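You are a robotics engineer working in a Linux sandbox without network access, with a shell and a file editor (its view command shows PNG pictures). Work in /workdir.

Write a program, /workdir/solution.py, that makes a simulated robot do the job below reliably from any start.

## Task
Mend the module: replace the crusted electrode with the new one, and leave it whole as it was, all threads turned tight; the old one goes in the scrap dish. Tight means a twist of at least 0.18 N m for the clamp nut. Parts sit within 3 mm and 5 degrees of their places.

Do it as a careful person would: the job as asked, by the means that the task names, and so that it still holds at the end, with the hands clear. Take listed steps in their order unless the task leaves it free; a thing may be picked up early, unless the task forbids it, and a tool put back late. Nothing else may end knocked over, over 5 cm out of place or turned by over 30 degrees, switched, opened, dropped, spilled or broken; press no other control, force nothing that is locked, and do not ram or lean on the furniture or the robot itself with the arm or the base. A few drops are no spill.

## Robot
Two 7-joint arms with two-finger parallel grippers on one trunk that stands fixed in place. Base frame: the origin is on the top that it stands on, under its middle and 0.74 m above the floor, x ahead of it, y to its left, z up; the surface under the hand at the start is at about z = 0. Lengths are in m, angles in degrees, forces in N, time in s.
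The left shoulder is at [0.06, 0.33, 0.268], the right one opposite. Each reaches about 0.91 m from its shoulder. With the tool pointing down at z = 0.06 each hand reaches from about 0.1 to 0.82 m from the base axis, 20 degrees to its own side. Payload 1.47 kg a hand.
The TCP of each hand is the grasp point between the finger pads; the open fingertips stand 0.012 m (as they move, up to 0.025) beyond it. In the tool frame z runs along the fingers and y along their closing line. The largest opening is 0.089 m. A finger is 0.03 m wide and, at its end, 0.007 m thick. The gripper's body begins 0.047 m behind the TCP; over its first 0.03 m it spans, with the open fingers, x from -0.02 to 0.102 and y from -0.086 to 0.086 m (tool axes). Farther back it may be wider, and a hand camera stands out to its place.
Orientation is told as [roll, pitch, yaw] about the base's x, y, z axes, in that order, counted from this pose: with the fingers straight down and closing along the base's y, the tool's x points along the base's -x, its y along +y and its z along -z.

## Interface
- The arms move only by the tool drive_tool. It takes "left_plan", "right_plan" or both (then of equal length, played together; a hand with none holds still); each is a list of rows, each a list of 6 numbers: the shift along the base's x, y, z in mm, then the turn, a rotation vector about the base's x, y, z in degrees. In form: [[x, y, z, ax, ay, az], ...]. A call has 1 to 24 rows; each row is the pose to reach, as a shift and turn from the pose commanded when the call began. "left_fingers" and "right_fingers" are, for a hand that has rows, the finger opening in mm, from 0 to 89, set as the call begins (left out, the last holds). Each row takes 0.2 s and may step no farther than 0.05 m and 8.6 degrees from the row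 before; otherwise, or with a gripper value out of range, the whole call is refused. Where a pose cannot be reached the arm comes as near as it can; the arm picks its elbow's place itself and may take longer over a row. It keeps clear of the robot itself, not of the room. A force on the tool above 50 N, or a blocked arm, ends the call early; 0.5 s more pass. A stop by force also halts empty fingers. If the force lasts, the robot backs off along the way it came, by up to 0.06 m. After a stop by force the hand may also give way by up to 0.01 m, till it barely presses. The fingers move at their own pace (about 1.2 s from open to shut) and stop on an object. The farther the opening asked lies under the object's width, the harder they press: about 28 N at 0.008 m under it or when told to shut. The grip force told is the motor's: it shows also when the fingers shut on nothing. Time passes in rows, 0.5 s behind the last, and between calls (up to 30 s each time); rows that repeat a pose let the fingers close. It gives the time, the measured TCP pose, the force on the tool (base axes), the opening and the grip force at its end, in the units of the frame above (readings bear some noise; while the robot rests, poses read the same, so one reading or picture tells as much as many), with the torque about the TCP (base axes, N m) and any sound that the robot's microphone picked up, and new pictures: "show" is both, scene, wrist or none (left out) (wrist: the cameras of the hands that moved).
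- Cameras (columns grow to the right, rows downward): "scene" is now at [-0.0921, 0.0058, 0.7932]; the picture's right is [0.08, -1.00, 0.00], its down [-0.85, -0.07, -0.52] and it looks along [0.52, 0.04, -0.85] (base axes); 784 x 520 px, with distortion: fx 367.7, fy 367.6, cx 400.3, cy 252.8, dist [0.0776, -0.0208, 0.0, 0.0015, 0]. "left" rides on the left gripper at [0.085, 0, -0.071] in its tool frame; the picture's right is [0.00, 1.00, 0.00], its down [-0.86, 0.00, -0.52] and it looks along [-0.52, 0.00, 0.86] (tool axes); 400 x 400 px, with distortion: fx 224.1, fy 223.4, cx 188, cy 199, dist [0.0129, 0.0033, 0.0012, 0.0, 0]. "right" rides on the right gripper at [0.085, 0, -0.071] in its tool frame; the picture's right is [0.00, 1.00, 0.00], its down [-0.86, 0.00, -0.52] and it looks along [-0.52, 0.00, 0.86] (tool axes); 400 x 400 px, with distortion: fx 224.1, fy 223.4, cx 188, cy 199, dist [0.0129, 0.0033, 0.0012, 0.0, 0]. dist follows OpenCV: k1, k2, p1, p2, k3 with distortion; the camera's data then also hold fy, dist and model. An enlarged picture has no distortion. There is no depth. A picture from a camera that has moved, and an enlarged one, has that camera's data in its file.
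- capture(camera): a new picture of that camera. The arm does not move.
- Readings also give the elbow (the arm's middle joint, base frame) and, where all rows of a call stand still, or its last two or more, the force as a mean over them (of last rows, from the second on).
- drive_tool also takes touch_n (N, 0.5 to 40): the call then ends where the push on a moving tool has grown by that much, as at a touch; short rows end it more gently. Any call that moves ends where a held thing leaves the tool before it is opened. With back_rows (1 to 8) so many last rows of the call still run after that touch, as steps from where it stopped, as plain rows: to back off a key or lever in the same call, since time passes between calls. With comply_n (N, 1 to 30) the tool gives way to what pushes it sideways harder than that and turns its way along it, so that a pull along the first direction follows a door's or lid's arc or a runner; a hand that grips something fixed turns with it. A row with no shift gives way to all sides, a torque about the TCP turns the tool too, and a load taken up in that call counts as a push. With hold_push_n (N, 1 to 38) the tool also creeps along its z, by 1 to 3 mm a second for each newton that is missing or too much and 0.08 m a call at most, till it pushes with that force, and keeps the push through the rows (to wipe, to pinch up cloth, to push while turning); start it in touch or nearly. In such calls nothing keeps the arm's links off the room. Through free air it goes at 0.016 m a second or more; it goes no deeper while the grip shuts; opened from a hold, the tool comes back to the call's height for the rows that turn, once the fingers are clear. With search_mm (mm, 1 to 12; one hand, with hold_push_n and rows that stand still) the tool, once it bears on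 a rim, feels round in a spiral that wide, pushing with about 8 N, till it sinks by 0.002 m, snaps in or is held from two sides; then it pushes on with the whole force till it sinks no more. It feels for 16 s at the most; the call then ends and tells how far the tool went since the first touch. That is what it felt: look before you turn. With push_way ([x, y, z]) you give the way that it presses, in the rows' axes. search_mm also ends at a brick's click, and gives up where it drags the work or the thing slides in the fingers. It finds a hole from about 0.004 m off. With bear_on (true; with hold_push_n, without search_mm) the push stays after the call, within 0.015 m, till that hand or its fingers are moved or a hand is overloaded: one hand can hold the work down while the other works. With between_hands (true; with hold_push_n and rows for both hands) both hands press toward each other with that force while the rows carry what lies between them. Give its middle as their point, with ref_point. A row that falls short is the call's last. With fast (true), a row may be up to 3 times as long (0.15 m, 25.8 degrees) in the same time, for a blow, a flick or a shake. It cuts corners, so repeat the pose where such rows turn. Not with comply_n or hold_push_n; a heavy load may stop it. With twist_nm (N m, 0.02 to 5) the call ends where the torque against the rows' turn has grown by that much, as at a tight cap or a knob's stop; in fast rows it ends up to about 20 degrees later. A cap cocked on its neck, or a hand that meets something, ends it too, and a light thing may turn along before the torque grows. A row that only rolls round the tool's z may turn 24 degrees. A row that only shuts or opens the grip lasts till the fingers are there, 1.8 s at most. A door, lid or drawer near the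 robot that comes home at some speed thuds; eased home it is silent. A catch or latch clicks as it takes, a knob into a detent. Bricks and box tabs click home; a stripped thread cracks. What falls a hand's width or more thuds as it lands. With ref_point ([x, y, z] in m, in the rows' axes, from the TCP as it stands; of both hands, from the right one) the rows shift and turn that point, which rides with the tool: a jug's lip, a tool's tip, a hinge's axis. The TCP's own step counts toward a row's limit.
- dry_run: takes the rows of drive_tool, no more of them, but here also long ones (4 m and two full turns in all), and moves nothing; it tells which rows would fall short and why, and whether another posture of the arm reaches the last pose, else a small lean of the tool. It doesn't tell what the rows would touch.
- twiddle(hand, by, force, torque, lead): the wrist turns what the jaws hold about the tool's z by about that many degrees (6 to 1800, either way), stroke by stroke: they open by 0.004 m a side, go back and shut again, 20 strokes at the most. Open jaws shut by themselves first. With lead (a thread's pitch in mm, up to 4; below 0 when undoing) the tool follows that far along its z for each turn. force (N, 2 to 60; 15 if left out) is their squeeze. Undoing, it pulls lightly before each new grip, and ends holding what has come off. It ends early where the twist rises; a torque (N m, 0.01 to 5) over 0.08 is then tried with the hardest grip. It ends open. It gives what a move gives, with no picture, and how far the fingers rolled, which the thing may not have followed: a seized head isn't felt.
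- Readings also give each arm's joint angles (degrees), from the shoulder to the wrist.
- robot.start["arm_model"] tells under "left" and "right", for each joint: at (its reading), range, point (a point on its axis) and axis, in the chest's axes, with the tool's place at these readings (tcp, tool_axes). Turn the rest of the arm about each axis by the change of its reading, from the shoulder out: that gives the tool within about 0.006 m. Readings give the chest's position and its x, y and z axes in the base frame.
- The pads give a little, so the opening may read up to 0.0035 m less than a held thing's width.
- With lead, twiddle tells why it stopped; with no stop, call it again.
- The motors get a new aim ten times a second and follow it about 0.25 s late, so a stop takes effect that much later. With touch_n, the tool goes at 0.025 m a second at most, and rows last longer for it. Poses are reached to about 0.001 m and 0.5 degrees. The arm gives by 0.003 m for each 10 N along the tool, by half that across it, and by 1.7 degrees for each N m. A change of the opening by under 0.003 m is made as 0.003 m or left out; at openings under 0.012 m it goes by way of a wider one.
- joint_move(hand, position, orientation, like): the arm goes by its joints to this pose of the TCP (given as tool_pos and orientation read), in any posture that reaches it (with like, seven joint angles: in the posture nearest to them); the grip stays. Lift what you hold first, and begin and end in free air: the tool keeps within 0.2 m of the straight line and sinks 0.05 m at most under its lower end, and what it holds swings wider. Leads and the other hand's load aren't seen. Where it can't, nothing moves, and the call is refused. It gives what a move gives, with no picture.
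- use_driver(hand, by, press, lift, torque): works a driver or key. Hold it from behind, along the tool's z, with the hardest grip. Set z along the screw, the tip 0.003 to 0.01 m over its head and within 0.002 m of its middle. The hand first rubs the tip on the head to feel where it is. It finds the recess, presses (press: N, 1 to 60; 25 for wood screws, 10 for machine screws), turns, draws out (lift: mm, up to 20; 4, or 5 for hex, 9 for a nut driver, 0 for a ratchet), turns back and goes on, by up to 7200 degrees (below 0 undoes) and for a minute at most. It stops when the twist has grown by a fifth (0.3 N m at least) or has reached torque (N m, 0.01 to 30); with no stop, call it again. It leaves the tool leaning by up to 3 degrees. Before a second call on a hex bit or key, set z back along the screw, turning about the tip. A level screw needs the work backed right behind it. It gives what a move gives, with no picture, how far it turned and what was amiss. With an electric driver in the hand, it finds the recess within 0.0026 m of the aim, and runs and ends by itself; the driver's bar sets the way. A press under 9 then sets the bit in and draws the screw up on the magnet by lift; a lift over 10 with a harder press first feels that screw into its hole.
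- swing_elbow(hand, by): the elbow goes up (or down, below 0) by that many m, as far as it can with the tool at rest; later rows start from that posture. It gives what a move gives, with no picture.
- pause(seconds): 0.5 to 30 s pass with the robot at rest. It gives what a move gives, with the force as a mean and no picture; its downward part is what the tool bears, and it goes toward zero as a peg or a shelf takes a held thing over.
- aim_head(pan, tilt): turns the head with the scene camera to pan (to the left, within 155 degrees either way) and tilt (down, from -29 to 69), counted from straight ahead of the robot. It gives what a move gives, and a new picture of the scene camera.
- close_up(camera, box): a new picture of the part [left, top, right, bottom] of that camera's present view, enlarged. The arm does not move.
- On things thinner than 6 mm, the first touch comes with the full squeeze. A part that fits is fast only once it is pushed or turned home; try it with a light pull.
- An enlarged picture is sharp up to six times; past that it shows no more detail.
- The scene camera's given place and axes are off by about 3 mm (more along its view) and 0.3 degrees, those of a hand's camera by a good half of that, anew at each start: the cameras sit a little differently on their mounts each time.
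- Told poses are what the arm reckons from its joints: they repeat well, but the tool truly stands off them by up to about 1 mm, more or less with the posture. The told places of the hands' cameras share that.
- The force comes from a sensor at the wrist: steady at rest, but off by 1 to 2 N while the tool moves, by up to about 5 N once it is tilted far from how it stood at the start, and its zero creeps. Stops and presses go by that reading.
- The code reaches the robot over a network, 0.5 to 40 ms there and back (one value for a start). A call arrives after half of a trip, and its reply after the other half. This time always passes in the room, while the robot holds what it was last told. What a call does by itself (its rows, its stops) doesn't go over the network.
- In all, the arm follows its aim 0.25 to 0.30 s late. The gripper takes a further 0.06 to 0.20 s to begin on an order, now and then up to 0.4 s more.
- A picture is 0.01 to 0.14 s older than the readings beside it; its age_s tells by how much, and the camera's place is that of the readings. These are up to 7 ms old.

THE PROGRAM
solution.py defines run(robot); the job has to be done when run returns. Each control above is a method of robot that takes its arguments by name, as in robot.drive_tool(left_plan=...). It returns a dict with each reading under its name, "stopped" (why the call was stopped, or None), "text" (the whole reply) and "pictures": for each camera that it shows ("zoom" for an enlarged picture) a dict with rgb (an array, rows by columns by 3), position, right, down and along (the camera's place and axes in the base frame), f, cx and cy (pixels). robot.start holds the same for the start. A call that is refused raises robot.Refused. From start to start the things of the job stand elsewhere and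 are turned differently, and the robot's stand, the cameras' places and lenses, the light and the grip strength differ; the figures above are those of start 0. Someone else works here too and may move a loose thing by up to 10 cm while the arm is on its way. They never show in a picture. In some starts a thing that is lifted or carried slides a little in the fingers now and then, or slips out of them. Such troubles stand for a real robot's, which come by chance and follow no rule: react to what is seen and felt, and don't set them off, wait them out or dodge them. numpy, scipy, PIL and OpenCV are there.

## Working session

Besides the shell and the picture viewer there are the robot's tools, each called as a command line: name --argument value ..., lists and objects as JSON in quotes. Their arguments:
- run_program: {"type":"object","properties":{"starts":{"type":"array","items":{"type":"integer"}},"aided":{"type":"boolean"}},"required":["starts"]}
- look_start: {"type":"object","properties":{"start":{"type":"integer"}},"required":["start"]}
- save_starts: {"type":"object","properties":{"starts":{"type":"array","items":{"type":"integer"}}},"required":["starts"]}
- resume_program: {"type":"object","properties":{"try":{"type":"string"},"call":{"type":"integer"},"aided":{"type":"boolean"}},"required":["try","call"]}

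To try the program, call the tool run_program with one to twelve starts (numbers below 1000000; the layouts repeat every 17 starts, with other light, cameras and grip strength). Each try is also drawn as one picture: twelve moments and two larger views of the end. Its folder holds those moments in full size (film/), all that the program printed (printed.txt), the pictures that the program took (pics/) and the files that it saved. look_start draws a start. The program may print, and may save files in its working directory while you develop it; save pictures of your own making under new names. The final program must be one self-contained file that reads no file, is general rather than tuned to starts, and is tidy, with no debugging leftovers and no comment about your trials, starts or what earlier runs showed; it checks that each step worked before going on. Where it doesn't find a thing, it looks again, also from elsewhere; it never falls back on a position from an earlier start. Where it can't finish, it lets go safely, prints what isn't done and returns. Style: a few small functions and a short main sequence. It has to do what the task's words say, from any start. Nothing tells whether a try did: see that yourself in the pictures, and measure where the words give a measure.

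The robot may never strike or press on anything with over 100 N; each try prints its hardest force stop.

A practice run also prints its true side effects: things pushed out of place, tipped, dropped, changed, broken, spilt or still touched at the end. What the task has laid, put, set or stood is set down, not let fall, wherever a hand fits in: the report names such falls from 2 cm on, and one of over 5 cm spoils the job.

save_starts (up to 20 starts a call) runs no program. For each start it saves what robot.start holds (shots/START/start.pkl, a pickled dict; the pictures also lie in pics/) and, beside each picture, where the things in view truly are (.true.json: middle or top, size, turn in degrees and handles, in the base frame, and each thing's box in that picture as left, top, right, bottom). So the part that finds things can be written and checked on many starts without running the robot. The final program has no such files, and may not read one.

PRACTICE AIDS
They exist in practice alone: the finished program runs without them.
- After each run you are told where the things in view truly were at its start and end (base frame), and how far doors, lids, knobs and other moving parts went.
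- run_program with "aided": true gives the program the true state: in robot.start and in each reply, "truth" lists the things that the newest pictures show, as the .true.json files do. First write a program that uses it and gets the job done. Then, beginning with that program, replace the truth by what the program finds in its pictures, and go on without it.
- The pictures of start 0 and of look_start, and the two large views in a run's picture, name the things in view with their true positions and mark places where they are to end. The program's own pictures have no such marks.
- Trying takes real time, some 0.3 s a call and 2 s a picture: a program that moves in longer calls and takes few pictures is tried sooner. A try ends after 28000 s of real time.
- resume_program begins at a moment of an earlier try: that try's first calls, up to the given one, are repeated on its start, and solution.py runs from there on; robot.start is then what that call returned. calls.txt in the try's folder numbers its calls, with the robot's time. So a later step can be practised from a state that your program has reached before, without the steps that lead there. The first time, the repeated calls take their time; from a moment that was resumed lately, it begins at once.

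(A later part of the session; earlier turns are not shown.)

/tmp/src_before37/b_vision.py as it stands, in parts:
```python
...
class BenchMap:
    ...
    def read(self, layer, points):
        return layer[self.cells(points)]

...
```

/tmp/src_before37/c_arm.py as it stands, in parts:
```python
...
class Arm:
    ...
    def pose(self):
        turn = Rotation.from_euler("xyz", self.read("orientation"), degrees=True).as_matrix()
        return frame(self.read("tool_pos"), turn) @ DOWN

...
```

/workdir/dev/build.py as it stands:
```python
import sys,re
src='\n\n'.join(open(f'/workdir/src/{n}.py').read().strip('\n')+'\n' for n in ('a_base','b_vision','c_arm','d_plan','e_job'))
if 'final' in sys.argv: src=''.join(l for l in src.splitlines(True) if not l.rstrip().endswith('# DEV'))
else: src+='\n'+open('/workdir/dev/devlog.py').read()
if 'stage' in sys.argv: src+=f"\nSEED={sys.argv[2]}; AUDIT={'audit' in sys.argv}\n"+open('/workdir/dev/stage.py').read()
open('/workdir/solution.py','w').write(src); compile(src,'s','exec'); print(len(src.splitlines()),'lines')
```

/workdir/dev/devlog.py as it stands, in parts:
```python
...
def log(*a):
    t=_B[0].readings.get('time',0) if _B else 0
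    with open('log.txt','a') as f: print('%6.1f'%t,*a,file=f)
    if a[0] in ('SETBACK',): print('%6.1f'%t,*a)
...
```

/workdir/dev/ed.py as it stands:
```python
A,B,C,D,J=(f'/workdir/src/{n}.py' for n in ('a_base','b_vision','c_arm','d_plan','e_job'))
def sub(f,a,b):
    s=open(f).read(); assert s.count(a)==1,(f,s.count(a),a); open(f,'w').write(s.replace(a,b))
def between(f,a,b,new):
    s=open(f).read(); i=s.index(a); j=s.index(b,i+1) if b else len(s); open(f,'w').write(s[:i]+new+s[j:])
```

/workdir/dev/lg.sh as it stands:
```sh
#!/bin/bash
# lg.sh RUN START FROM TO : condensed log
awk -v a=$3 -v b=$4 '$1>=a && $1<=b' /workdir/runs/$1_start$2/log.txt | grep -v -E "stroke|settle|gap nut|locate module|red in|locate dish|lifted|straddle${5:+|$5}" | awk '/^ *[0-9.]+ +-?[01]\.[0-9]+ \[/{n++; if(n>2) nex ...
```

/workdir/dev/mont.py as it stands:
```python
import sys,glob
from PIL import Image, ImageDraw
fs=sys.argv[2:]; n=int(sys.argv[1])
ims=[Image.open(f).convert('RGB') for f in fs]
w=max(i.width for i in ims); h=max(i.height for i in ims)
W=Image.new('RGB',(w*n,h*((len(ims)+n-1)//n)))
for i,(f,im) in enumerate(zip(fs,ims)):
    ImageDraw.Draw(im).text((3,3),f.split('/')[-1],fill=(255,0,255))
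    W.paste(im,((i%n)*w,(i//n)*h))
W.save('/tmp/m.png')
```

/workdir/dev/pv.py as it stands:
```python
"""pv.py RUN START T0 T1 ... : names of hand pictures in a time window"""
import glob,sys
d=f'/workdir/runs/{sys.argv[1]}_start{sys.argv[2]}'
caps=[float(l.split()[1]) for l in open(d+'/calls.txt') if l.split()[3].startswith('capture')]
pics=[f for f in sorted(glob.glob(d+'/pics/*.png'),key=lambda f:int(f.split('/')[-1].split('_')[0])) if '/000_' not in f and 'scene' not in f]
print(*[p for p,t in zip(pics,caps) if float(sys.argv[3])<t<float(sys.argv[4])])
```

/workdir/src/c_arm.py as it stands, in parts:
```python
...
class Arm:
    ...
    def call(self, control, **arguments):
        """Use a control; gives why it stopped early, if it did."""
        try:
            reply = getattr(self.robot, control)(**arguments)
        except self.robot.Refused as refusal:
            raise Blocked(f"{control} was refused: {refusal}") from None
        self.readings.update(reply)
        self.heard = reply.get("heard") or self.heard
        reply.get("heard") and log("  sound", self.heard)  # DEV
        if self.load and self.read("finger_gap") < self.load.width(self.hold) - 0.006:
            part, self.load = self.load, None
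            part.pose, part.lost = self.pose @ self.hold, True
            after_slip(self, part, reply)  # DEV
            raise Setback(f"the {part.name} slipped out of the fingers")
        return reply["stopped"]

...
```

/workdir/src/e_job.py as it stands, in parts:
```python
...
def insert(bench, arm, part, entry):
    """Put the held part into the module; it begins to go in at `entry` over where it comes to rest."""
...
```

```bash
cd /workdir; for s in 631 639; do echo == $s; cat runs/037_start$s/printed.txt | head; grep -n -i "stop\|force" runs/037_start$s/calls.txt | head; tail -32 runs/037_start$s/calls.txt | tr '\n' ';' | cut -c1-900; echo; done; ls runs/037_start631
```

```text
== 631
487 878.1 s joint_move;488 878.1 s capture;489 880.9 s joint_move;490 880.9 s capture;491 882.0 s drive_tool;492 884.2 s drive_tool;493 884.2 s capture;494 885.0 s drive_tool;495 887.1 s drive_tool;496 887.9 s drive_tool;497 889.4 s drive_tool;498 889.4 s capture;499 890.6 s drive_tool;500 895.5 s drive_tool;501 900.4 s drive_tool;502 900.4 s capture;503 903.8 s drive_tool;504 905.1 s drive_tool;505 907.3 s drive_tool;506 910.2 s drive_tool;507 912.6 s drive_tool;508 913.7 s drive_tool;509 914.9 s drive_tool;510 916.0 s drive_tool;511 917.0 s drive_tool;512 918.0 s drive_tool;513 919.3 s drive_tool;514 920.1 s drive_tool;515 922.7 s joint_move;516 922.7 s capture;517 930.2 s joint_move;518 930.9 s joint_move;

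== 639
483 918.9 s capture;484 922.8 s joint_move;485 922.8 s capture;486 923.8 s drive_tool;487 925.9 s drive_tool;488 925.9 s capture;489 926.7 s drive_tool;490 929.1 s drive_tool;491 930.6 s drive_tool;492 930.6 s capture;493 931.8 s drive_tool;494 936.9 s drive_tool;495 941.7 s drive_tool;496 941.7 s capture;497 945.1 s drive_tool;498 946.4 s drive_tool;499 948.7 s drive_tool;500 951.6 s drive_tool;501 954.0 s drive_tool;502 955.2 s drive_tool;503 956.3 s drive_tool;504 957.5 s drive_tool;505 958.7 s drive_tool;506 959.8 s drive_tool;507 961.0 s drive_tool;508 963.0 s drive_tool;509 964.4 s drive_tool;510 965.1 s drive_tool;511 970.8 s joint_move;512 970.8 s capture;513 976.7 s joint_move;514 977.5 s joint_move;

calls.txt
film
film.png
pics
printed.txt
solution.py
```

View /workdir/runs/037_start631/film.png

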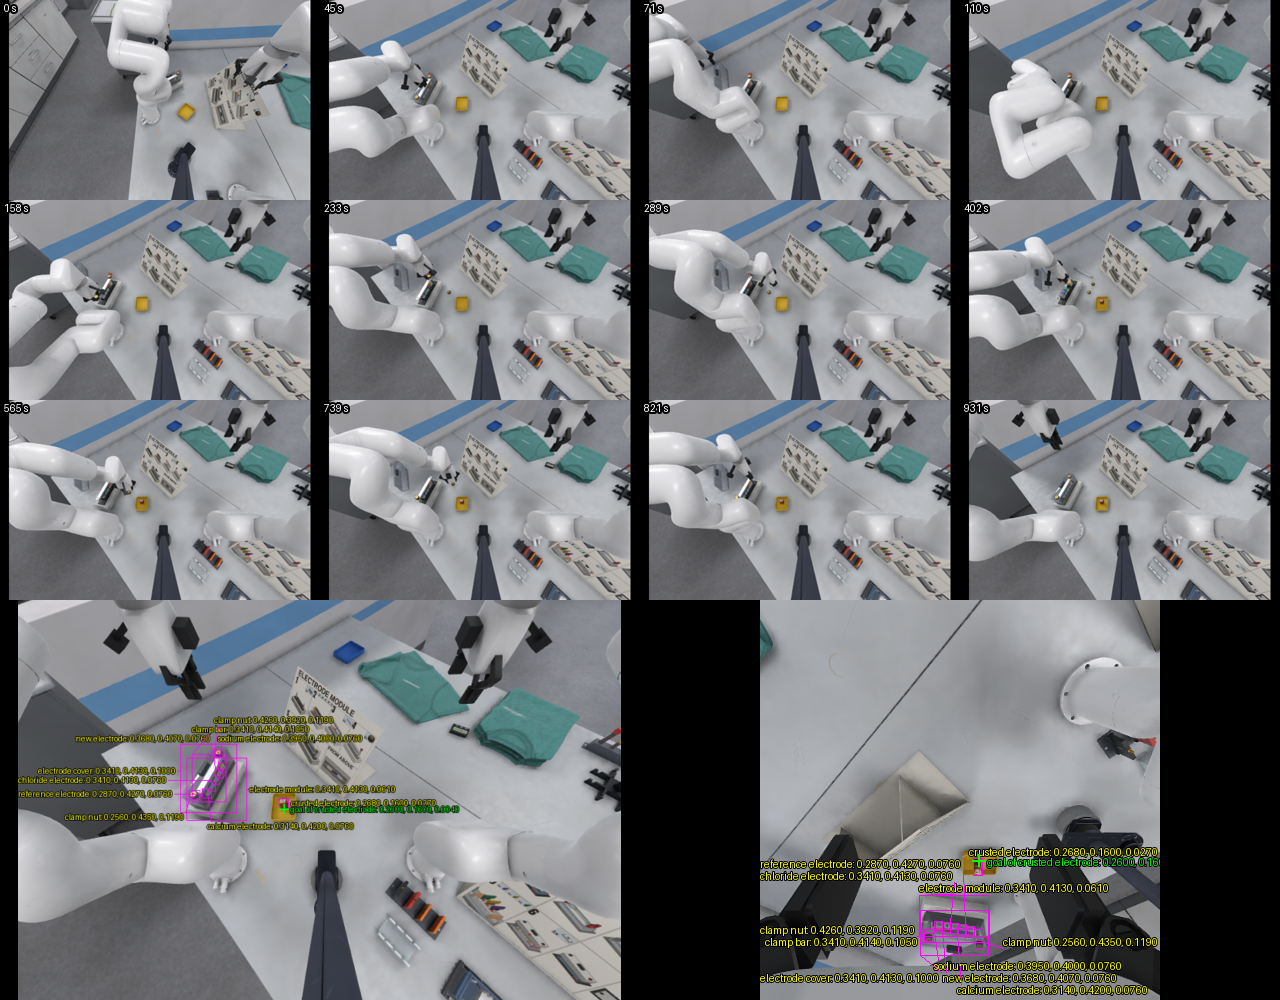

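```bash
cd /workdir; cat > /tmp/e4.py <<'E'
import sys; sys.path.insert(0,'/workdir/dev')
from ed import *
sub(C,'''        reply.get("heard") and log("  sound", self.heard)  # DEV
''','''        reply.get("heard") and log("  sound", self.heard)  # DEV
        "limit" in str(reply["stopped"]) and log("SETBACK (force stop)", control, str(arguments)[:200], self.pose[:3, 3], reply["stopped"], self.read("contact_force"))  # DEV
''')
E
python3 /tmp/e4.py; python3 dev/build.py; cat dev/devlog.py
```

```text
1663 lines
_B=[]
def watch(b):
    _B.append(b); np.set_printoptions(suppress=True,linewidth=200); 
    try: np.set_printoptions(legacy='1.25')
    except Exception: pass
def log(*a):
    t=_B[0].readings.get('time',0) if _B else 0
    with open('log.txt','a') as f: print('%6.1f'%t,*a,file=f)
    if a[0] in ('SETBACK',): print('%6.1f'%t,*a)
def change(a,b):
    d=difference(a,b); return '(%.1f %.1f %.1f | %.1f %.1f %.1f)'%tuple(d*np.repeat([1000,1],3))
def held(arm):
    return 'knob %s'%np.round(1000*apply(arm.hold,arm.load.knob.mean(0)),1)
_N={'module':'electrode module','cover':'electrode cover','nut':'clamp nut','bar':'clamp bar','dish':'scrap dish'}
def _truths(part):
    T=_B[0].readings.get('truth') or []
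    return [t for t in (T['things'] if isinstance(T,dict) else T) if t['name']==_N.get(part.name,part.name) and 'centre' in t]
def against_truth(part,pose):
    T=_truths(part)
    if not T: return ''
    k=apply(pose,part.corners); c=(k.min(0)+k.max(0))/2
    t=min(T,key=lambda t:np.linalg.norm(np.array(t['centre'][:2])-c[:2]))
    return 'truth err %.1f %.1f yaw %.1f z %.3f/%.3f tilt %s/%.0f'%(*(1000*(c[:2]-t['centre'][:2])),wrap(yaw_of(pose)-t['yaw'],180),t['centre'][2],c[2],t['tilt'],tilt_of(pose))
def after_slip(arm,part,reply):
    log('slip',part.name,'at',part.pose[:3,3].round(3),reply['stopped'])
def show_verdicts(part,verdicts,views):
    log('inspect',part.name,[{k:t[k] for k in ('centre','yaw','tilt')} for t in _truths(part)])
    for s,p in sorted(verdicts,key=lambda v:-v[0])[:5]: log('    %.2f'%s,p[:3,3].round(3),'tilt %.0f'%tilt_of(p),against_truth(part,p))
```

run_program --starts '[631,639]' --aided true

```text
start 631: the program ran to its end; ended at 829 s after 475 calls; force stops 0; side effects: none; picture: runs/038_start631/film.png
truly, at the start (base frame, m): electrode module middle [0.342, 0.414, 0.061], turned 166.0 degrees; sodium electrode middle [0.396, 0.4, 0.076], turned 166.0 degrees; new electrode middle [0.518, 0.438, 0.023], turned -36.0 degrees; chloride electrode middle [0.342, 0.414, 0.076], turned 166.0 degrees; calcium electrode middle [0.314, 0.421, 0.076], turned 166.0 degrees; reference electrode middle [0.287, 0.427, 0.076], turned 166.0 degrees; clamp bar middle [0.342, 0.414, 0.105], turned 166.0 degrees; clamp nut middle [0.427, 0.392, 0.119], turned 166.0 degrees; clamp nut middle [0.256, 0.435, 0.119], turned 166.0 degrees; electrode cover middle [0.342, 0.414, 0.1], turned 166.0 degrees; crusted electrode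 middle [0.369, 0.407, 0.076], turned 166.0 degrees; dish top [0.259, 0.161, 0.004], turned -178.0 degrees; module leaflet middle [0.521, 0.004, 0.133], turned -138.0 degrees; scrap dish middle [0.259, 0.161, 0.013], turned -178.0 degrees
truly, at the end (base frame, m): electrode module middle [0.341, 0.413, 0.061], turned 166.0 degrees; sodium electrode middle [0.396, 0.399, 0.076], turned 166.0 degrees; new electrode middle [0.369, 0.406, 0.076], turned -14.0 degrees; chloride electrode middle [0.341, 0.413, 0.076], turned 166.0 degrees; calcium electrode middle [0.314, 0.42, 0.076], turned 166.0 degrees; reference electrode middle [0.287, 0.426, 0.076], turned 166.0 degrees; clamp bar middle [0.341, 0.413, 0.105], turned 166.0 degrees; clamp nut middle [0.427, 0.392, 0.119], turned -28.0 degrees; clamp nut middle [0.256, 0.435, 0.119], turned -42.0 degrees; electrode cover middle [0.341, 0.413, 0.1], turned 166.0 degrees; crusted electrode middle [0.269, 0.161, 0.027], turned -178.0 degrees; dish top [0.26, 0.16, 0.004], turned -178.0 degrees

start 639: the program ran to its end; ended at 1251 s after 649 calls; force stops 0; side effects: none; picture: runs/038_start639/film.png
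truly, at the start (base frame, m): electrode module middle [0.237, 0.072, 0.061], turned -127.0 degrees; sodium electrode middle [0.27, 0.117, 0.076], turned -127.0 degrees; new electrode middle [0.01, -0.149, 0.023], turned 4.0 degrees; chloride electrode middle [0.237, 0.072, 0.076], turned -127.0 degrees; calcium electrode middle [0.22, 0.049, 0.076], turned -127.0 degrees; reference electrode middle [0.204, 0.027, 0.076], turned -127.0 degrees; clamp bar middle [0.237, 0.072, 0.105], turned -127.0 degrees; clamp nut middle [0.29, 0.142, 0.119], turned -127.0 degrees; clamp nut middle [0.185, 0.001, 0.119], turned -127.0 degrees; electrode cover middle [0.237, 0.072, 0.1], turned -127.0 degrees; crusted electrode middle [0.254, 0.094, 0.076], turned -127.0 degrees; dish top [0.221, -0.215, 0.004], turned -85.0 degrees; module leaflet middle [0.512, -0.109, 0.133], turned -93.0 degrees; scrap dish middle [0.221, -0.215, 0.013], turned -85.0 degrees
truly, at the end (base frame, m): electrode module middle [0.237, 0.073, 0.061], turned -127.0 degrees; sodium electrode middle [0.27, 0.118, 0.076], turned -126.0 degrees; new electrode middle [0.253, 0.095, 0.076], turned 53.0 degrees; chloride electrode middle [0.236, 0.073, 0.076], turned -127.0 degrees; calcium electrode middle [0.22, 0.05, 0.076], turned -127.0 degrees; reference electrode middle [0.203, 0.028, 0.076], turned -127.0 degrees; clamp bar middle [0.236, 0.073, 0.105], turned -127.0 degrees; clamp nut middle [0.289, 0.143, 0.119], turned 124.0 degrees; clamp nut middle [0.184, 0.002, 0.119], turned -53.0 degrees; electrode cover middle [0.237, 0.073, 0.1], turned -127.0 degrees; crusted electrode middle [0.221, -0.216, 0.027], turned -129.0 degrees; dish top [0.221, -0.216, 0.004], turned -85.0 degrees;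 module leaflet middle [0.512, -0.109, 0.133], turned -93.0 degrees
 406.5 SETBACK joint_move was refused: it found no way there; nothing moved
 957.8 SETBACK the cover slipped out of the fingers
1088.2 SETBACK the cover slipped out of the fingers
```

```bash
cd /workdir; cat > dev/cs.py <<'E'
"""compact call sequence: c capture, J joint_move, numbers = duration of drive_tool"""
import sys
for d in sys.argv[1:]:
    L=[l.split() for l in open(f'/workdir/runs/{d}/calls.txt') if l[0].isdigit()]; t=0; out=''; last=-99
    for l in L:
        T=float(l[1])
        if T-last>60: out+=f'\n[{l[0]}@{T:.0f}] '; last=T
        out+={'capture':'c ','joint_move':'J ','aim_head':'H '}.get(l[3],'%.1f '%(T-t)); t=T
    print(d,out)
E
python3 dev/cs.py 037_start631 038_start631; grep "==" runs/038_start631/log.txt | tr '\n' ' '; head -3 runs/037_start631/calls.txt
```

```text
037_start631 
[1@1] 1.2 0.9 J J H c c J c J c J c J c J c 1.3 1.0 c 0.8 2.1 0.8 0.8 0.7 1.6 c 1.9 4.2 3.7 
[31@62] 3.8 0.7 2.2 1.2 1.4 1.3 1.4 J c J 2.1 c 1.7 c 1.2 1.6 1.1 3.0 1.3 3.0 1.7 3.1 1.5 3.0 1.7 3.0 1.1 3.0 1.8 3.0 1.2 
[62@123] 3.0 1.7 3.0 1.1 3.1 1.7 2.9 1.5 3.0 1.7 3.0 0.9 3.0 1.7 2.9 1.2 3.0 1.4 3.0 1.2 c 2.0 8.3 4.0 0.7 2.3 1.1 
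[89@184] 1.4 2.5 1.2 J c J 2.1 c 1.8 c 1.2 1.5 1.2 3.0 1.1 3.0 1.7 2.9 1.0 2.9 1.7 3.0 1.2 2.9 1.7 3.0 1.5 2.9 1.7 3.0 1.5 3.0 1.7 
[122@246] 2.9 1.5 3.0 1.7 2.9 1.2 2.9 1.7 3.0 0.9 3.0 1.4 2.9 1.2 c 1.9 7.6 3.2 0.7 2.3 1.1 1.4 2.5 J c 1.0 2.0 c 0.7 2.4 0.8 1.5 c 2.0 
[156@311] 4.8 4.4 4.4 4.3 0.8 2.3 1.1 1.4 2.5 J c J c J c 1.2 2.9 c 0.8 2.2 0.7 0.8 0.7 2.4 c 2.0 5.0 5.0 c 2.9 0.7 
[187@372] 2.2 1.2 1.3 2.4 J c J c J c 1.2 5.1 c 0.8 2.1 0.8 0.7 0.8 1.6 c 1.1 3.4 3.2 c 2.0 0.7 0.8 0.7 1.4 c 4.2 c 5.4 c 5.4 c 5.3 c 
[225@433] 5.0 4.8 4.7 4.8 0.7 2.3 1.1 1.4 2.4 J c J c 2.0 5.1 c 0.7 2.4 0.7 1.6 c 1.2 4.6 4.6 4.5 4.6 c 
[252@495] 2.0 0.7 0.8 0.7 2.2 c 3.7 1.2 1.4 1.5 J c J c J c 2.0 5.8 c 0.8 2.2 0.7 0.8 0.7 1.6 c 1.2 4.4 4.1 c 1.2 0.8 4.0 1.2 1.3 1.4 J c J c 
[292@557] J c 1.4 5.8 c 1.0 2.4 0.7 0.8 0.7 c 1.6 c 1.2 1.5 2.5 J J c 2.6 0.7 2.2 1.2 1.3 1.2 J c 3.4 J c J 1.9 c 1.8 c 1.2 1.5 0.8 0.8 
[331@618] 0.7 2.5 3.6 2.3 2.8 0.8 0.7 0.9 2.1 4.4 1.5 2.8 0.8 0.7 0.8 1.7 3.5 1.2 2.7 1.7 3.6 1.9 2.9 1.7 3.9 1.4 2.8 1.7 
[359@679] 3.9 1.9 2.8 1.9 3.6 1.3 3.0 1.7 3.9 1.6 2.8 1.7 2.4 1.2 2.1 0.8 0.7 0.8 1.1 0.8 0.8 0.7 0.8 0.7 0.8 0.7 0.8 0.7 0.8 0.7 0.9 0.8 0.7 1.2 1.3 1.2 J c J c 1.2 5.8 c 
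[402@740] 0.9 2.3 0.8 0.7 0.8 c 1.6 c 1.2 3.4 3.5 c 0.9 0.8 0.8 1.8 c 5.4 1.1 1.4 1.1 J c 1.2 J c J 1.9 c 1.8 c 1.4 1.5 0.8 1.7 3.6 1.0 2.9 1.9 4.5 1.2 
[443@801] 2.9 0.8 0.8 0.7 1.9 3.0 0.9 3.0 1.7 3.0 1.1 3.0 1.7 3.7 1.5 3.0 0.7 0.8 0.7 1.8 3.8 1.0 3.0 1.9 3.7 1.0 3.0 1.7 3.8 1.2 
[473@862] 3.1 1.7 1.5 0.9 1.4 0.8 1.1 0.8 0.7 0.8 0.7 1.5 1.4 1.2 J c J c 1.1 2.2 c 0.8 2.1 0.8 1.5 c 1.2 4.9 4.9 c 3.4 1.3 2.2 2.9 2.4 1.1 1.2 1.1 1.0 1.0 1.3 0.8 
[515@923] J c J J 
038_start631 
[1@1] 1.2 0.9 J J H c c J c J c J c J c J c 1.4 1.1 c 0.8 2.3 0.8 1.3 c 2.0 3.9 3.8 
[29@62] 3.7 0.8 2.2 1.2 1.3 1.4 1.4 J c J 2.2 c 1.7 c 1.1 1.6 0.7 1.2 3.0 1.1 3.0 1.7 2.9 1.5 3.1 1.7 2.9 1.2 2.9 1.9 3.0 1.1 
[61@122] 3.0 1.7 2.9 1.2 2.9 1.8 2.9 1.2 2.9 1.7 3.0 0.9 3.0 1.7 2.9 1.2 3.0 1.3 3.0 1.1 c 2.0 7.6 3.2 0.7 2.2 1.2 1.4 
[89@183] 2.5 1.2 J c J 2.2 c 1.7 c 1.2 1.6 0.7 0.8 0.7 1.2 2.9 1.6 3.0 1.7 2.9 1.4 2.9 1.8 2.9 1.6 3.0 1.7 3.0 1.9 3.0 1.7 2.9 2.0 
[122@244] 2.9 0.8 0.9 0.7 1.7 3.1 1.9 3.0 1.7 3.7 2.0 2.9 1.7 3.0 1.0 2.9 1.4 2.9 1.2 c 2.0 5.3 0.8 J J J 7.9 2.2 
[150@304] 1.2 1.3 2.6 J c 2.0 2.0 c 0.7 2.4 0.7 0.8 0.8 1.5 c 2.0 4.9 4.3 4.4 4.3 0.8 2.4 0.9 1.4 2.5 J c J c J c 1.2 3.0 c 0.7 2.4 1.5 c 
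[188@366] 1.9 5.4 4.8 c 2.8 0.8 2.1 1.2 1.3 2.4 J c J c J c 1.2 5.1 c 0.8 2.4 0.7 1.6 c 1.2 3.2 3.1 c 1.9 0.8 2.7 c 5.7 1.2 1.3 
[223@426] 1.6 J c J c J c 1.2 5.8 c 0.8 2.4 1.3 c 1.2 4.4 4.2 c 1.0 0.8 0.7 0.8 4.1 1.2 1.3 1.4 J c J c J c 1.4 5.8 c 1.1 2.4 0.7 0.8 c 1.6 c 1.1 
[266@489] 3.3 2.9 c 1.0 0.8 0.7 0.8 1.7 c 5.3 1.4 1.4 1.1 J c 3.6 J c J 1.9 c 1.8 c 1.2 1.5 1.8 4.0 1.0 3.1 1.8 3.1 1.6 2.9 1.8 3.4 
[301@550] 0.9 3.0 0.7 0.8 0.8 1.7 3.0 1.2 2.9 1.7 3.4 0.9 3.0 1.7 3.7 1.2 3.0 1.7 3.7 1.0 2.9 1.7 4.2 1.0 3.0 0.8 0.7 1.7 1.7 1.6 1.3 
[332@611] 1.4 0.7 0.8 0.7 0.8 0.7 0.8 0.7 0.8 0.9 1.4 1.2 J c J c 1.2 5.8 c 1.0 2.3 c 1.6 c 1.2 4.6 4.6 c 1.0 0.7 0.8 0.8 2.0 1.2 1.3 1.2 J c 1.2 J c J 1.9 c 1.8 c 1.2 1.5 1.7 
[381@674] 4.5 1.2 2.7 0.8 1.7 3.1 1.6 2.7 0.8 0.7 0.8 1.7 3.2 1.5 2.7 1.7 4.1 0.9 2.8 1.7 3.2 1.1 2.8 1.7 3.9 1.2 2.8 1.7 4.3 
[410@734] 1.0 2.7 1.9 3.2 0.9 2.8 1.7 2.6 0.9 2.1 1.3 0.8 0.8 0.7 0.8 0.7 0.8 0.7 0.8 1.5 0.8 1.5 0.8 0.8 0.7 0.8 0.7 0.8 2.4 1.3 1.2 J c J c 1.2 2.1 c 0.8 2.4 0.7 0.8 0.7 1.6 c 1.2 
[456@794] 5.1 4.7 c 3.4 1.4 2.2 3.0 2.3 1.2 1.1 1.2 1.1 1.2 1.1 1.4 0.7 J c J J 
   0.0 == find the parts    9.4 == measure the module   34.9 == take the cover off   68.4 == take a nut off  183.3 == take a nut off  308.0 == take the bar off  348.9 == find the crusted electrode  350.3 == scrap the crusted electrode  387.9 == fit the new electrode  428.5 == put the bar on  466.5 == screw a nut tight  620.1 == screw a nut tight  773.3 == put the cover on  822.8 == draw the hands back 1 1.2 s drive_tool
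2 2.1 s drive_tool
3 4.2 s joint_move
```

```bash
cd /workdir; python3 dev/cs.py 037_start639; bash dev/lg.sh 038 639 380 440;  bash dev/lg.sh 038 639 930 1260 | head -60
```

```text
037_start639 
[1@1] 1.2 0.9 J J H c c J c J J J c J J J c J J J c J c 1.6 1.0 c 0.8 2.2 1.5 c 2.0 
[32@64] 5.5 5.2 0.8 2.1 0.9 1.4 1.4 1.3 J c J 2.2 c 1.5 c 1.1 1.6 0.8 0.7 0.8 1.4 2.5 2.0 2.6 1.7 2.6 1.5 2.6 1.7 2.6 0.9 2.6 0.7 0.8 0.8 2.5 
[68@126] 2.6 1.7 2.6 1.7 2.6 1.4 2.5 1.7 2.7 1.2 2.5 1.8 2.5 1.2 2.5 1.8 2.5 1.2 2.6 1.7 2.6 1.5 2.7 1.8 2.5 1.2 2.5 1.4 2.6 1.1 c 
[99@186] 2.0 4.4 3.4 0.7 2.4 1.1 1.4 2.5 1.2 J c J 2.1 c 1.8 c 1.2 1.6 1.3 3.0 1.2 2.9 1.8 2.9 1.2 3.0 1.7 2.9 1.2 
[128@246] 3.0 1.7 3.0 1.1 3.0 1.7 3.0 0.9 3.0 1.7 3.0 1.1 3.0 1.7 3.8 1.8 2.9 1.8 2.9 1.0 3.0 2.5 3.8 1.5 2.9 1.4 
[154@307] 3.0 1.1 c 2.0 3.7 3.2 0.7 2.5 1.2 1.4 2.5 J c 1.0 1.9 c 2.3 2.6 0.8 1.5 c 2.0 4.8 4.6 4.5 0.8 2.3 1.2 1.4 2.5 J c 
[186@367] J c J c 1.4 3.0 c 0.8 2.1 0.8 0.8 1.7 c 2.0 5.5 5.1 c 1.8 0.8 2.3 1.0 1.3 2.4 J J J c J J J 
[216@429] J c 1.6 5.3 c 0.8 2.4 0.8 0.7 0.8 1.3 c 1.2 4.9 4.8 4.6 4.6 1.0 2.2 1.1 1.4 2.4 J J c J c 1.2 
[244@492] 5.1 c 0.8 2.4 0.8 0.7 0.8 1.5 c 1.2 5.1 4.9 4.8 c 2.0 0.8 2.1 c 4.3 1.0 1.3 1.6 J c J c J c 1.1 5.9 c 0.8 2.3 0.8 0.8 1.5 c 1.2 
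[282@554] 4.7 4.5 4.4 c 1.0 0.7 0.8 0.8 3.9 1.2 1.3 1.4 J c J c J c 1.4 5.9 c 1.1 2.4 0.8 0.7 0.8 c 1.6 c 1.2 3.6 3.4 c 
[315@614] 0.9 0.8 0.8 0.7 2.2 1.1 1.4 0.9 J c 3.2 J c J 2.0 c 1.8 c 1.5 1.6 1.9 2.7 1.6 2.5 1.8 2.6 1.2 2.6 0.7 1.9 2.6 1.0 2.5 1.8 
[349@677] 3.7 1.7 2.7 1.7 3.4 0.9 2.6 1.7 4.2 1.0 2.7 1.9 3.4 1.2 2.5 1.8 3.1 1.0 2.6 1.7 3.3 1.6 2.5 1.7 3.8 1.2 2.5 
[376@737] 1.8 1.4 1.2 1.3 0.7 0.8 0.7 1.4 0.8 0.7 0.8 0.8 0.7 0.8 0.8 1.1 1.4 1.1 J c J c 1.4 5.8 c 1.0 2.3 0.8 0.8 0.7 c 1.6 c 1.2 3.2 3.2 c 0.9 0.8 0.8 0.7 2.1 1.2 
[419@798] 1.4 1.1 J c 1.2 J c J 1.9 c 1.8 c 1.2 1.6 0.7 0.8 1.7 4.1 0.9 3.0 0.8 0.7 0.8 1.7 4.5 1.2 3.0 0.7 1.8 2.9 1.7 3.1 1.7 3.0 
[453@859] 1.2 2.9 1.9 4.2 1.5 3.0 1.7 3.0 0.9 3.0 1.7 3.4 1.1 3.1 1.7 3.4 1.2 2.9 1.7 1.7 1.3 1.4 0.8 0.7 1.2 0.8 1.1 1.4 1.1 
[482@919] J c J c 1.0 2.1 c 0.8 2.4 1.5 c 1.2 5.1 4.8 c 3.4 1.3 2.3 2.9 2.4 1.2 1.1 1.2 1.2 1.1 1.2 2.0 1.4 0.7 J c J J 
 387.9 carry crusted el 5 up to 0.070, ends 0.014 over
 393.0 set_down crusted el True (1.0 0.2 0.3 | -0.0 0.1 -0.1) [ 0.22  -0.216  0.004] 0
 400.6 == fit the new el
 400.6 travel left [11.96, 8.47, 0.06] 3 0.06 4
 406.5 SETBACK joint_move was refused: it found no way there; nothing moved
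 419.4 locate new el 1.0 (2.2 -2.1 -0.0 | 0.0 0.0 -2.6) te -1.2 -2.6 yaw -0.4 z 0.023/0.023 tilt 0/0
 419.4 take new el right lean 45 tilt 0
 426.3 locate new el 0.86 (-0.2 0.5 -0.0 | 0.0 -0.0 0.2) te -1.4 -2.1 yaw -0.2 z 0.023/0.023 tilt 0/0
 433.1 gap new el 0.0259 28.1 [-0.2  0.4  0.5]
 433.1 hold new el 0.74 (-0.7 0.1 -0.7 | 0.2 -0.0 -0.2) knob [-7.   0.  17.8]
 434.4 carry new el 81 up to 0.125, ends 0.017 over
 933.5 == put the cover on
 943.3 locate cover 0.93 (0.9 -0.0 -0.0 | -0.0 -0.0 0.5) te -0.0 -1.0 yaw -0.5 z 0.055/0.055 tilt 0/0
 943.3 take cover left lean 0 tilt 0
 946.7 locate cover 0.86 (-0.4 0.2 -0.0 | -0.0 0.0 -0.0) te -0.4 -0.8 yaw -0.5 z 0.055/0.055 tilt 0/0
 953.7 gap cover 0.014 27.5 [-0.2  0.2 -0.3]
 953.7 hold cover 0.62 (0.4 0.4 0.0 | 0.0 0.0 -0.2) knob [-0.4  0.  17.4]
 954.9 carry cover 33 up to 0.263, ends 0.098 over
 957.8 slip cover at [0.4   0.208 0.083] stopped in row 12 (left hand): the held thing left the tool; the commanded pose is now the measured one
 957.8 SETBACK the cover slipped out of the fingers
 957.8 travel left [2.63, 2.53, 1.19, 0.25, 0.18] 5 0.18 4
 964.5 inspect cover [{[0.413, 0.294, 0.028], 'yaw': 171.0, 'tilt': 90}]
 964.5     0.74 [0.405 0.239 0.028] tilt 90 te -0.7 -7.1 yaw 58.7 z 0.028/0.028 tilt 90/90
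 964.5     0.50 [0.433 0.439 0.028] tilt 90 te 14.7 95.8 yaw -26.8 z 0.028/0.028 tilt 90/90
 995.5 locate cover 0.44 (0.3 -0.6 -0.0 | -0.0 0.0 0.2) te -0.6 -7.5 yaw 23.7 z 0.028/0.028 tilt 90/90
 995.5 take cover left lean 0 tilt 90
1005.6 locate cover 0.28 (-0.6 0.1 0.0 | 0.0 -0.0 -0.0) te -1.2 -7.3 yaw 24.7 z 0.028/0.028 tilt 90/90
1015.2 gap cover 0.05 28.0 [-0.4 -0.3  2.6]
1015.2 hold cover 0.23 (0.6 -5.0 0.0 | 0.0 0.0 0.6) knob [ 7.4 -0.  10.6]
1016.4 carry cover 11 up to 0.055, ends 0.016 over
1022.3 set_down cover True (0.5 -0.2 0.5 | -0.0 -0.1 0.1) [0.406 0.175 0.028] 90
1029.0 locate cover 0.63 (0.2 0.1 -0.0 | -0.0 0.0 -0.1) te -3.5 -8.7 yaw 89.9 z 0.028/0.028 tilt 90/90
1029.0 take cover left lean 30 tilt 90
1038.5 locate cover 0.7 (0.8 -0.3 -0.0 | -0.0 -0.0 -0.0) te -2.7 -8.9 yaw 89.9 z 0.028/0.028 tilt 90/90
1048.2 gap cover 0.05 28.2 [-0.8 -0.6  0. ]
1048.2 hold cover 0.4 (0.9 1.5 0.5 | -0.3 -0.0 0.5) knob [10.5  0.  15.6]
1049.4 carry cover 30 up to 0.174, ends 0.024 over
1061.7 set_down cover True (0.1 -0.2 -0.3 | 0.1 -0.1 0.2) [0.419 0.27  0.001] 1
1072.9 locate cover 0.85 (3.3 6.1 -0.0 | 0.0 0.0 0.1) te -0.2 -0.7 yaw 0.1 z 0.055/0.056 tilt 0/1
1072.9 take cover left lean 1 tilt 1
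1076.3 locate cover 0.67 (-0.6 -0.0 -0.0 | -0.0 0.0 0.2) te -0.8 -0.7 yaw 0.3 z 0.055/0.056 tilt 0/1
1083.8 gap cover 0.014 27.7 [ 0.5 -0.2  0.3]
1083.8 hold cover 0.45 (0.8 0.5 -0.0 | -0.0 -0.0 -0.1) knob [-0.4 -0.  17.5]
1085.0 carry cover 36 up to 0.263, ends 0.098 over
1088.2 slip cover at [0.397 0.216 0.077] stopped in row 14 (left hand): the held thing left the tool; the commanded pose is now the measured one
1088.2 SETBACK the cover slipped out of the fingers
1088.2 travel left [1.81, 1.79, 0.8, 0.47, 0.13] 5 0.13 4
1094.9 inspect cover [{[0.41, 0.302, 0.028], 'yaw': 179.0, 'tilt': 90}]
1094.9     0.73 [0.41  0.246 0.028] tilt 90 te 0.6 -1.7 yaw 41.7 z 0.028/0.028 tilt 90/90
1094.9     0.50 [0.412 0.448 0.028] tilt 90 te 1.7 91.0 yaw -1.5 z 0.028/0.028 tilt 90/90
1123.2 locate cover 0.51 (0.5 -0.6 -0.0 | -0.0 0.0 0.3) te 0.8 -2.0 yaw 19.9 z 0.028/0.028 tilt 90/90
1123.2 take cover left lean 0 tilt 90
1133.0 locate cover 0.3 (-0.5 0.1 0.0 | 0.0 -0.0 -0.0) te 0.4 -1.9 yaw 20.4 z 0.028/0.028 tilt 90/90
1139.8 gap cover 0.05 28.2 [-0.7 -0.3  0.7]
1139.8 hold cover 0.24 (0.6 0.0 0.0 | 0.0 0.0 -0.5) knob [6.9 0.  9.4]
1141.0 carry cover 12 up to 0.055, ends 0.017 over
1147.1 set_down cover True (0.3 -0.1 0.4 | -0.0 0.0 -0.0) [0.406 0.175 0.028] 90
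1153.7 locate cover 0.74 (1.7 0.1 -0.0 | -0.0 0.0 0.4) te -2.4 -9.5 yaw -89.6 z 0.028/0.028 tilt 90/90
1153.7 take cover left lean 30 tilt 90
1162.8 locate cover 0.72 (0.0 0.2 -0.0 | -0.0 -0.0 -0.1) te -2.3 -9.3 yaw -89.7 z 0.028/0.028 tilt 90/90
1169.9 gap cover 0.05 28.4 [-1.6  0.3  1.2]
1169.9 hold cover 0.31 (0.9 -0.1 0.5 | -0.1 0.0 0.3) knob [10.4  0.  16.6]
1171.1 carry cover 30 up to 0.176, ends 0.024 over
1183.7 set_down cover True (-0.0 0.5 -1.7 | 0.1 0.0 0.1) [0.42  0.27  0.001] 0
1195.1 locate cover 0.88 (-0.2 0.8 -0.0 | -0.0 0.0 0.2) te 0.6 -1.1 yaw 0.2 z 0.055/0.055 tilt 0/0
1195.1 take cover left lean 0 tilt 0
1198.5 locate cover 0.81 (-0.3 -0.2 -0.0 | -0.0 0.0 0.0) te 0.3 -1.4 yaw 0.2 z 0.055/0.055 tilt 0/0
1205.5 gap cover 0.014 27.7 [-0.4  0.2 -0.4]
1205.5 hold cover 0.57 (0.5 0.3 -0.0 | -0.0 0.0 -0.1) knob [-0.3  0.  17.4]
1206.7 carry cover 35 up to 0.263, ends 0.098 over
1216.5 hold cover 0.58 (-0.2 0.1 0.7 | 0.0 0.0 0.1) knob [ 0.2  0.3 17.4]
```

```bash
cd /workdir; cat > solution.py <<'E'
def run(robot):
    print(robot.start.get("text"))
E
python3 dev/mont.py 4 $(python3 dev/pv.py 038 639 950 966) $(python3 dev/pv.py 038 639 1083 1096) 
```

```text
(no output)
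```

resume_program --try "037_start639" --call 245

```text
start 639: the program ran to its end; ended at 491 s after 0 calls; force stops 0; side effects: none; picture: runs/039_start639/film.png
truly, at the start (base frame, m): electrode module middle [0.237, 0.072, 0.061], turned -127.0 degrees; sodium electrode middle [0.27, 0.117, 0.076], turned -127.0 degrees; new electrode middle [0.01, -0.149, 0.023], turned 4.0 degrees; chloride electrode middle [0.237, 0.072, 0.076], turned -127.0 degrees; calcium electrode middle [0.22, 0.049, 0.076], turned -127.0 degrees; reference electrode middle [0.204, 0.027, 0.076], turned -127.0 degrees; clamp bar middle [0.237, 0.072, 0.105], turned -127.0 degrees; clamp nut middle [0.29, 0.142, 0.119], turned -127.0 degrees; clamp nut middle [0.185, 0.001, 0.119], turned -127.0 degrees; electrode cover middle [0.237, 0.072, 0.1], turned -127.0 degrees; crusted electrode middle [0.254, 0.094, 0.076], turned -127.0 degrees; dish top [0.221, -0.215, 0.004], turned -85.0 degrees; module leaflet middle [0.512, -0.109, 0.133], turned -93.0 degrees; scrap dish middle [0.221, -0.215, 0.013], turned -85.0 degrees
truly, at the end (base frame, m): electrode module middle [0.237, 0.072, 0.061], turned -127.0 degrees; sodium electrode middle [0.271, 0.117, 0.076], turned -127.0 degrees; new electrode middle [0.341, -0.169, 0.023], turned 100.0 degrees; chloride electrode middle [0.237, 0.072, 0.076], turned -127.0 degrees; calcium electrode middle [0.22, 0.049, 0.076], turned -127.0 degrees; reference electrode middle [0.204, 0.027, 0.076], turned -127.0 degrees; clamp bar middle [0.481, 0.372, 0.006], turned -180.0 degrees; clamp nut middle [0.34, -0.029, 0.008], turned 124.0 degrees; clamp nut middle [0.301, -0.089, 0.008], turned -45.0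 degrees; electrode cover middle [0.42, 0.252, 0.055], turned 161.0 degrees; crusted electrode middle [0.22, -0.216, 0.027], turned -129.0 degrees; dish top [0.221, -0.215, 0.004], turned -85.0 degrees; scrap dish middle [0.221, -0.215, 0.013], turned -85.0 degrees; module leaflet middle [0.512, -0.109, 0.133], turned -93.0 degrees
taken
```

```bash
cd /workdir; cat runs/039_start639/printed.txt | head -30
```

```text
taken
```

View /tmp/m.png

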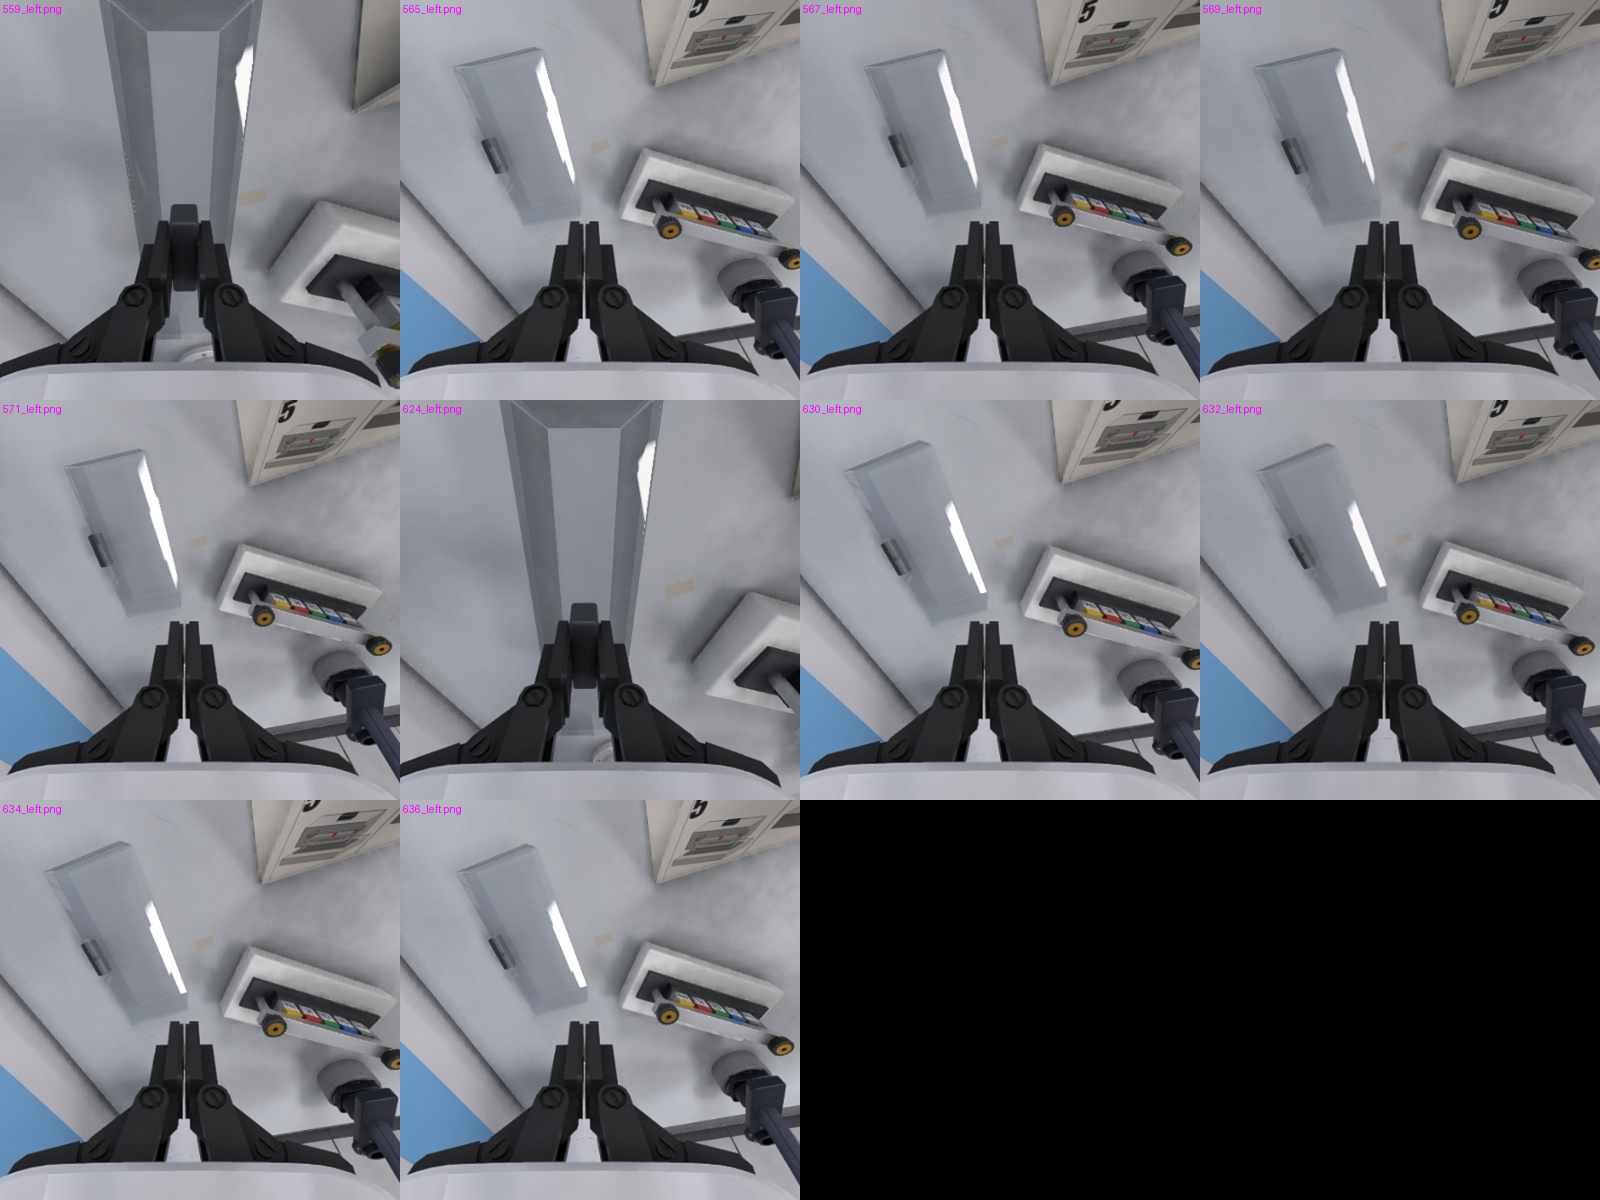

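resume_program --try "037_start639" --call 507

```text
start 639: the program ran to its end; ended at 975 s after 0 calls; force stops 0; side effects: em cover is still touched; picture: runs/040_start639/film.png
truly, at the start (base frame, m): electrode module middle [0.237, 0.072, 0.061], turned -127.0 degrees; sodium electrode middle [0.27, 0.117, 0.076], turned -127.0 degrees; new electrode middle [0.01, -0.149, 0.023], turned 4.0 degrees; chloride electrode middle [0.237, 0.072, 0.076], turned -127.0 degrees; calcium electrode middle [0.22, 0.049, 0.076], turned -127.0 degrees; reference electrode middle [0.204, 0.027, 0.076], turned -127.0 degrees; clamp bar middle [0.237, 0.072, 0.105], turned -127.0 degrees; clamp nut middle [0.29, 0.142, 0.119], turned -127.0 degrees; clamp nut middle [0.185, 0.001, 0.119], turned -127.0 degrees; electrode cover middle [0.237, 0.072, 0.1], turned -127.0 degrees; crusted electrode middle [0.254, 0.094, 0.076], turned -127.0 degrees; dish top [0.221, -0.215, 0.004], turned -85.0 degrees; module leaflet middle [0.512, -0.109, 0.133], turned -93.0 degrees; scrap dish middle [0.221, -0.215, 0.013], turned -85.0 degrees
truly, at the end (base frame, m): electrode module middle [0.237, 0.072, 0.061], turned -127.0 degrees; sodium electrode middle [0.27, 0.117, 0.076], turned -127.0 degrees; new electrode middle [0.253, 0.095, 0.076], turned -127.0 degrees; chloride electrode middle [0.237, 0.072, 0.076], turned -127.0 degrees; calcium electrode middle [0.22, 0.05, 0.076], turned -127.0 degrees; reference electrode middle [0.203, 0.027, 0.076], turned -127.0 degrees; clamp bar middle [0.237, 0.072, 0.105], turned -127.0 degrees; clamp nut middle [0.289, 0.143, 0.119], turned 120.0 degrees; clamp nut middle [0.184, 0.002, 0.119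], turned -43.0 degrees; electrode cover middle [0.237, 0.072, 0.1], turned -127.0 degrees; crusted electrode middle [0.22, -0.216, 0.027], turned -129.0 degrees; dish top [0.221, -0.215, 0.004], turned -85.0 degrees; scrap dish middle [0.221, -0.215, 0.013], turned -85.0 degrees; module leaflet middle [0.512, -0.109, 0.133], turned -93.0 degrees
time: 975.4
left_tool_pos: [0.237, 0.0728, 0.1643]
left_orientation: [0.2, -0.5, -126.7]
left_contact_force: [1.3, -4.6, -2.7]
left_wrist_torque: [-0.08, -0.08, -0.02]
left_finger_gap: 0.014
left_grasp_force: 28.5
left_joint angles: [14.7, -34.3, 39.0, 152.5, 25.4, 57.8, 87.7]
left_elbow: [-0.076, 0.331, 0.533]
right_tool_pos: [0.3603, -0.3, 0.4496]
right_orientation: [0.0, 0.0, 90.2]
right_contact_force: [-0.2, 0.1, 0.2]
right_wrist_torque: [-0.04, -0.03, 0.01]
right_finger_gap: 0.0381
right_grasp_force: 0.1
right_joint angles: [6.0, -28.5, -0.2, 106.7, -0.1, 101.8, 95.6]
right_elbow: [-0.033, -0.3401, 0.5512]
left joints allow a turn about the tool's z of: [340.0, -120.0]
chest position: [-0.0, 0.0, 0.2677]
chest axes: [[1.0, 0.0, 0.0], [0.0, 1.0, 0.0], [0.0, 0.0, 1.0]]
head pan, tilt: [0.1, 61.9]
```

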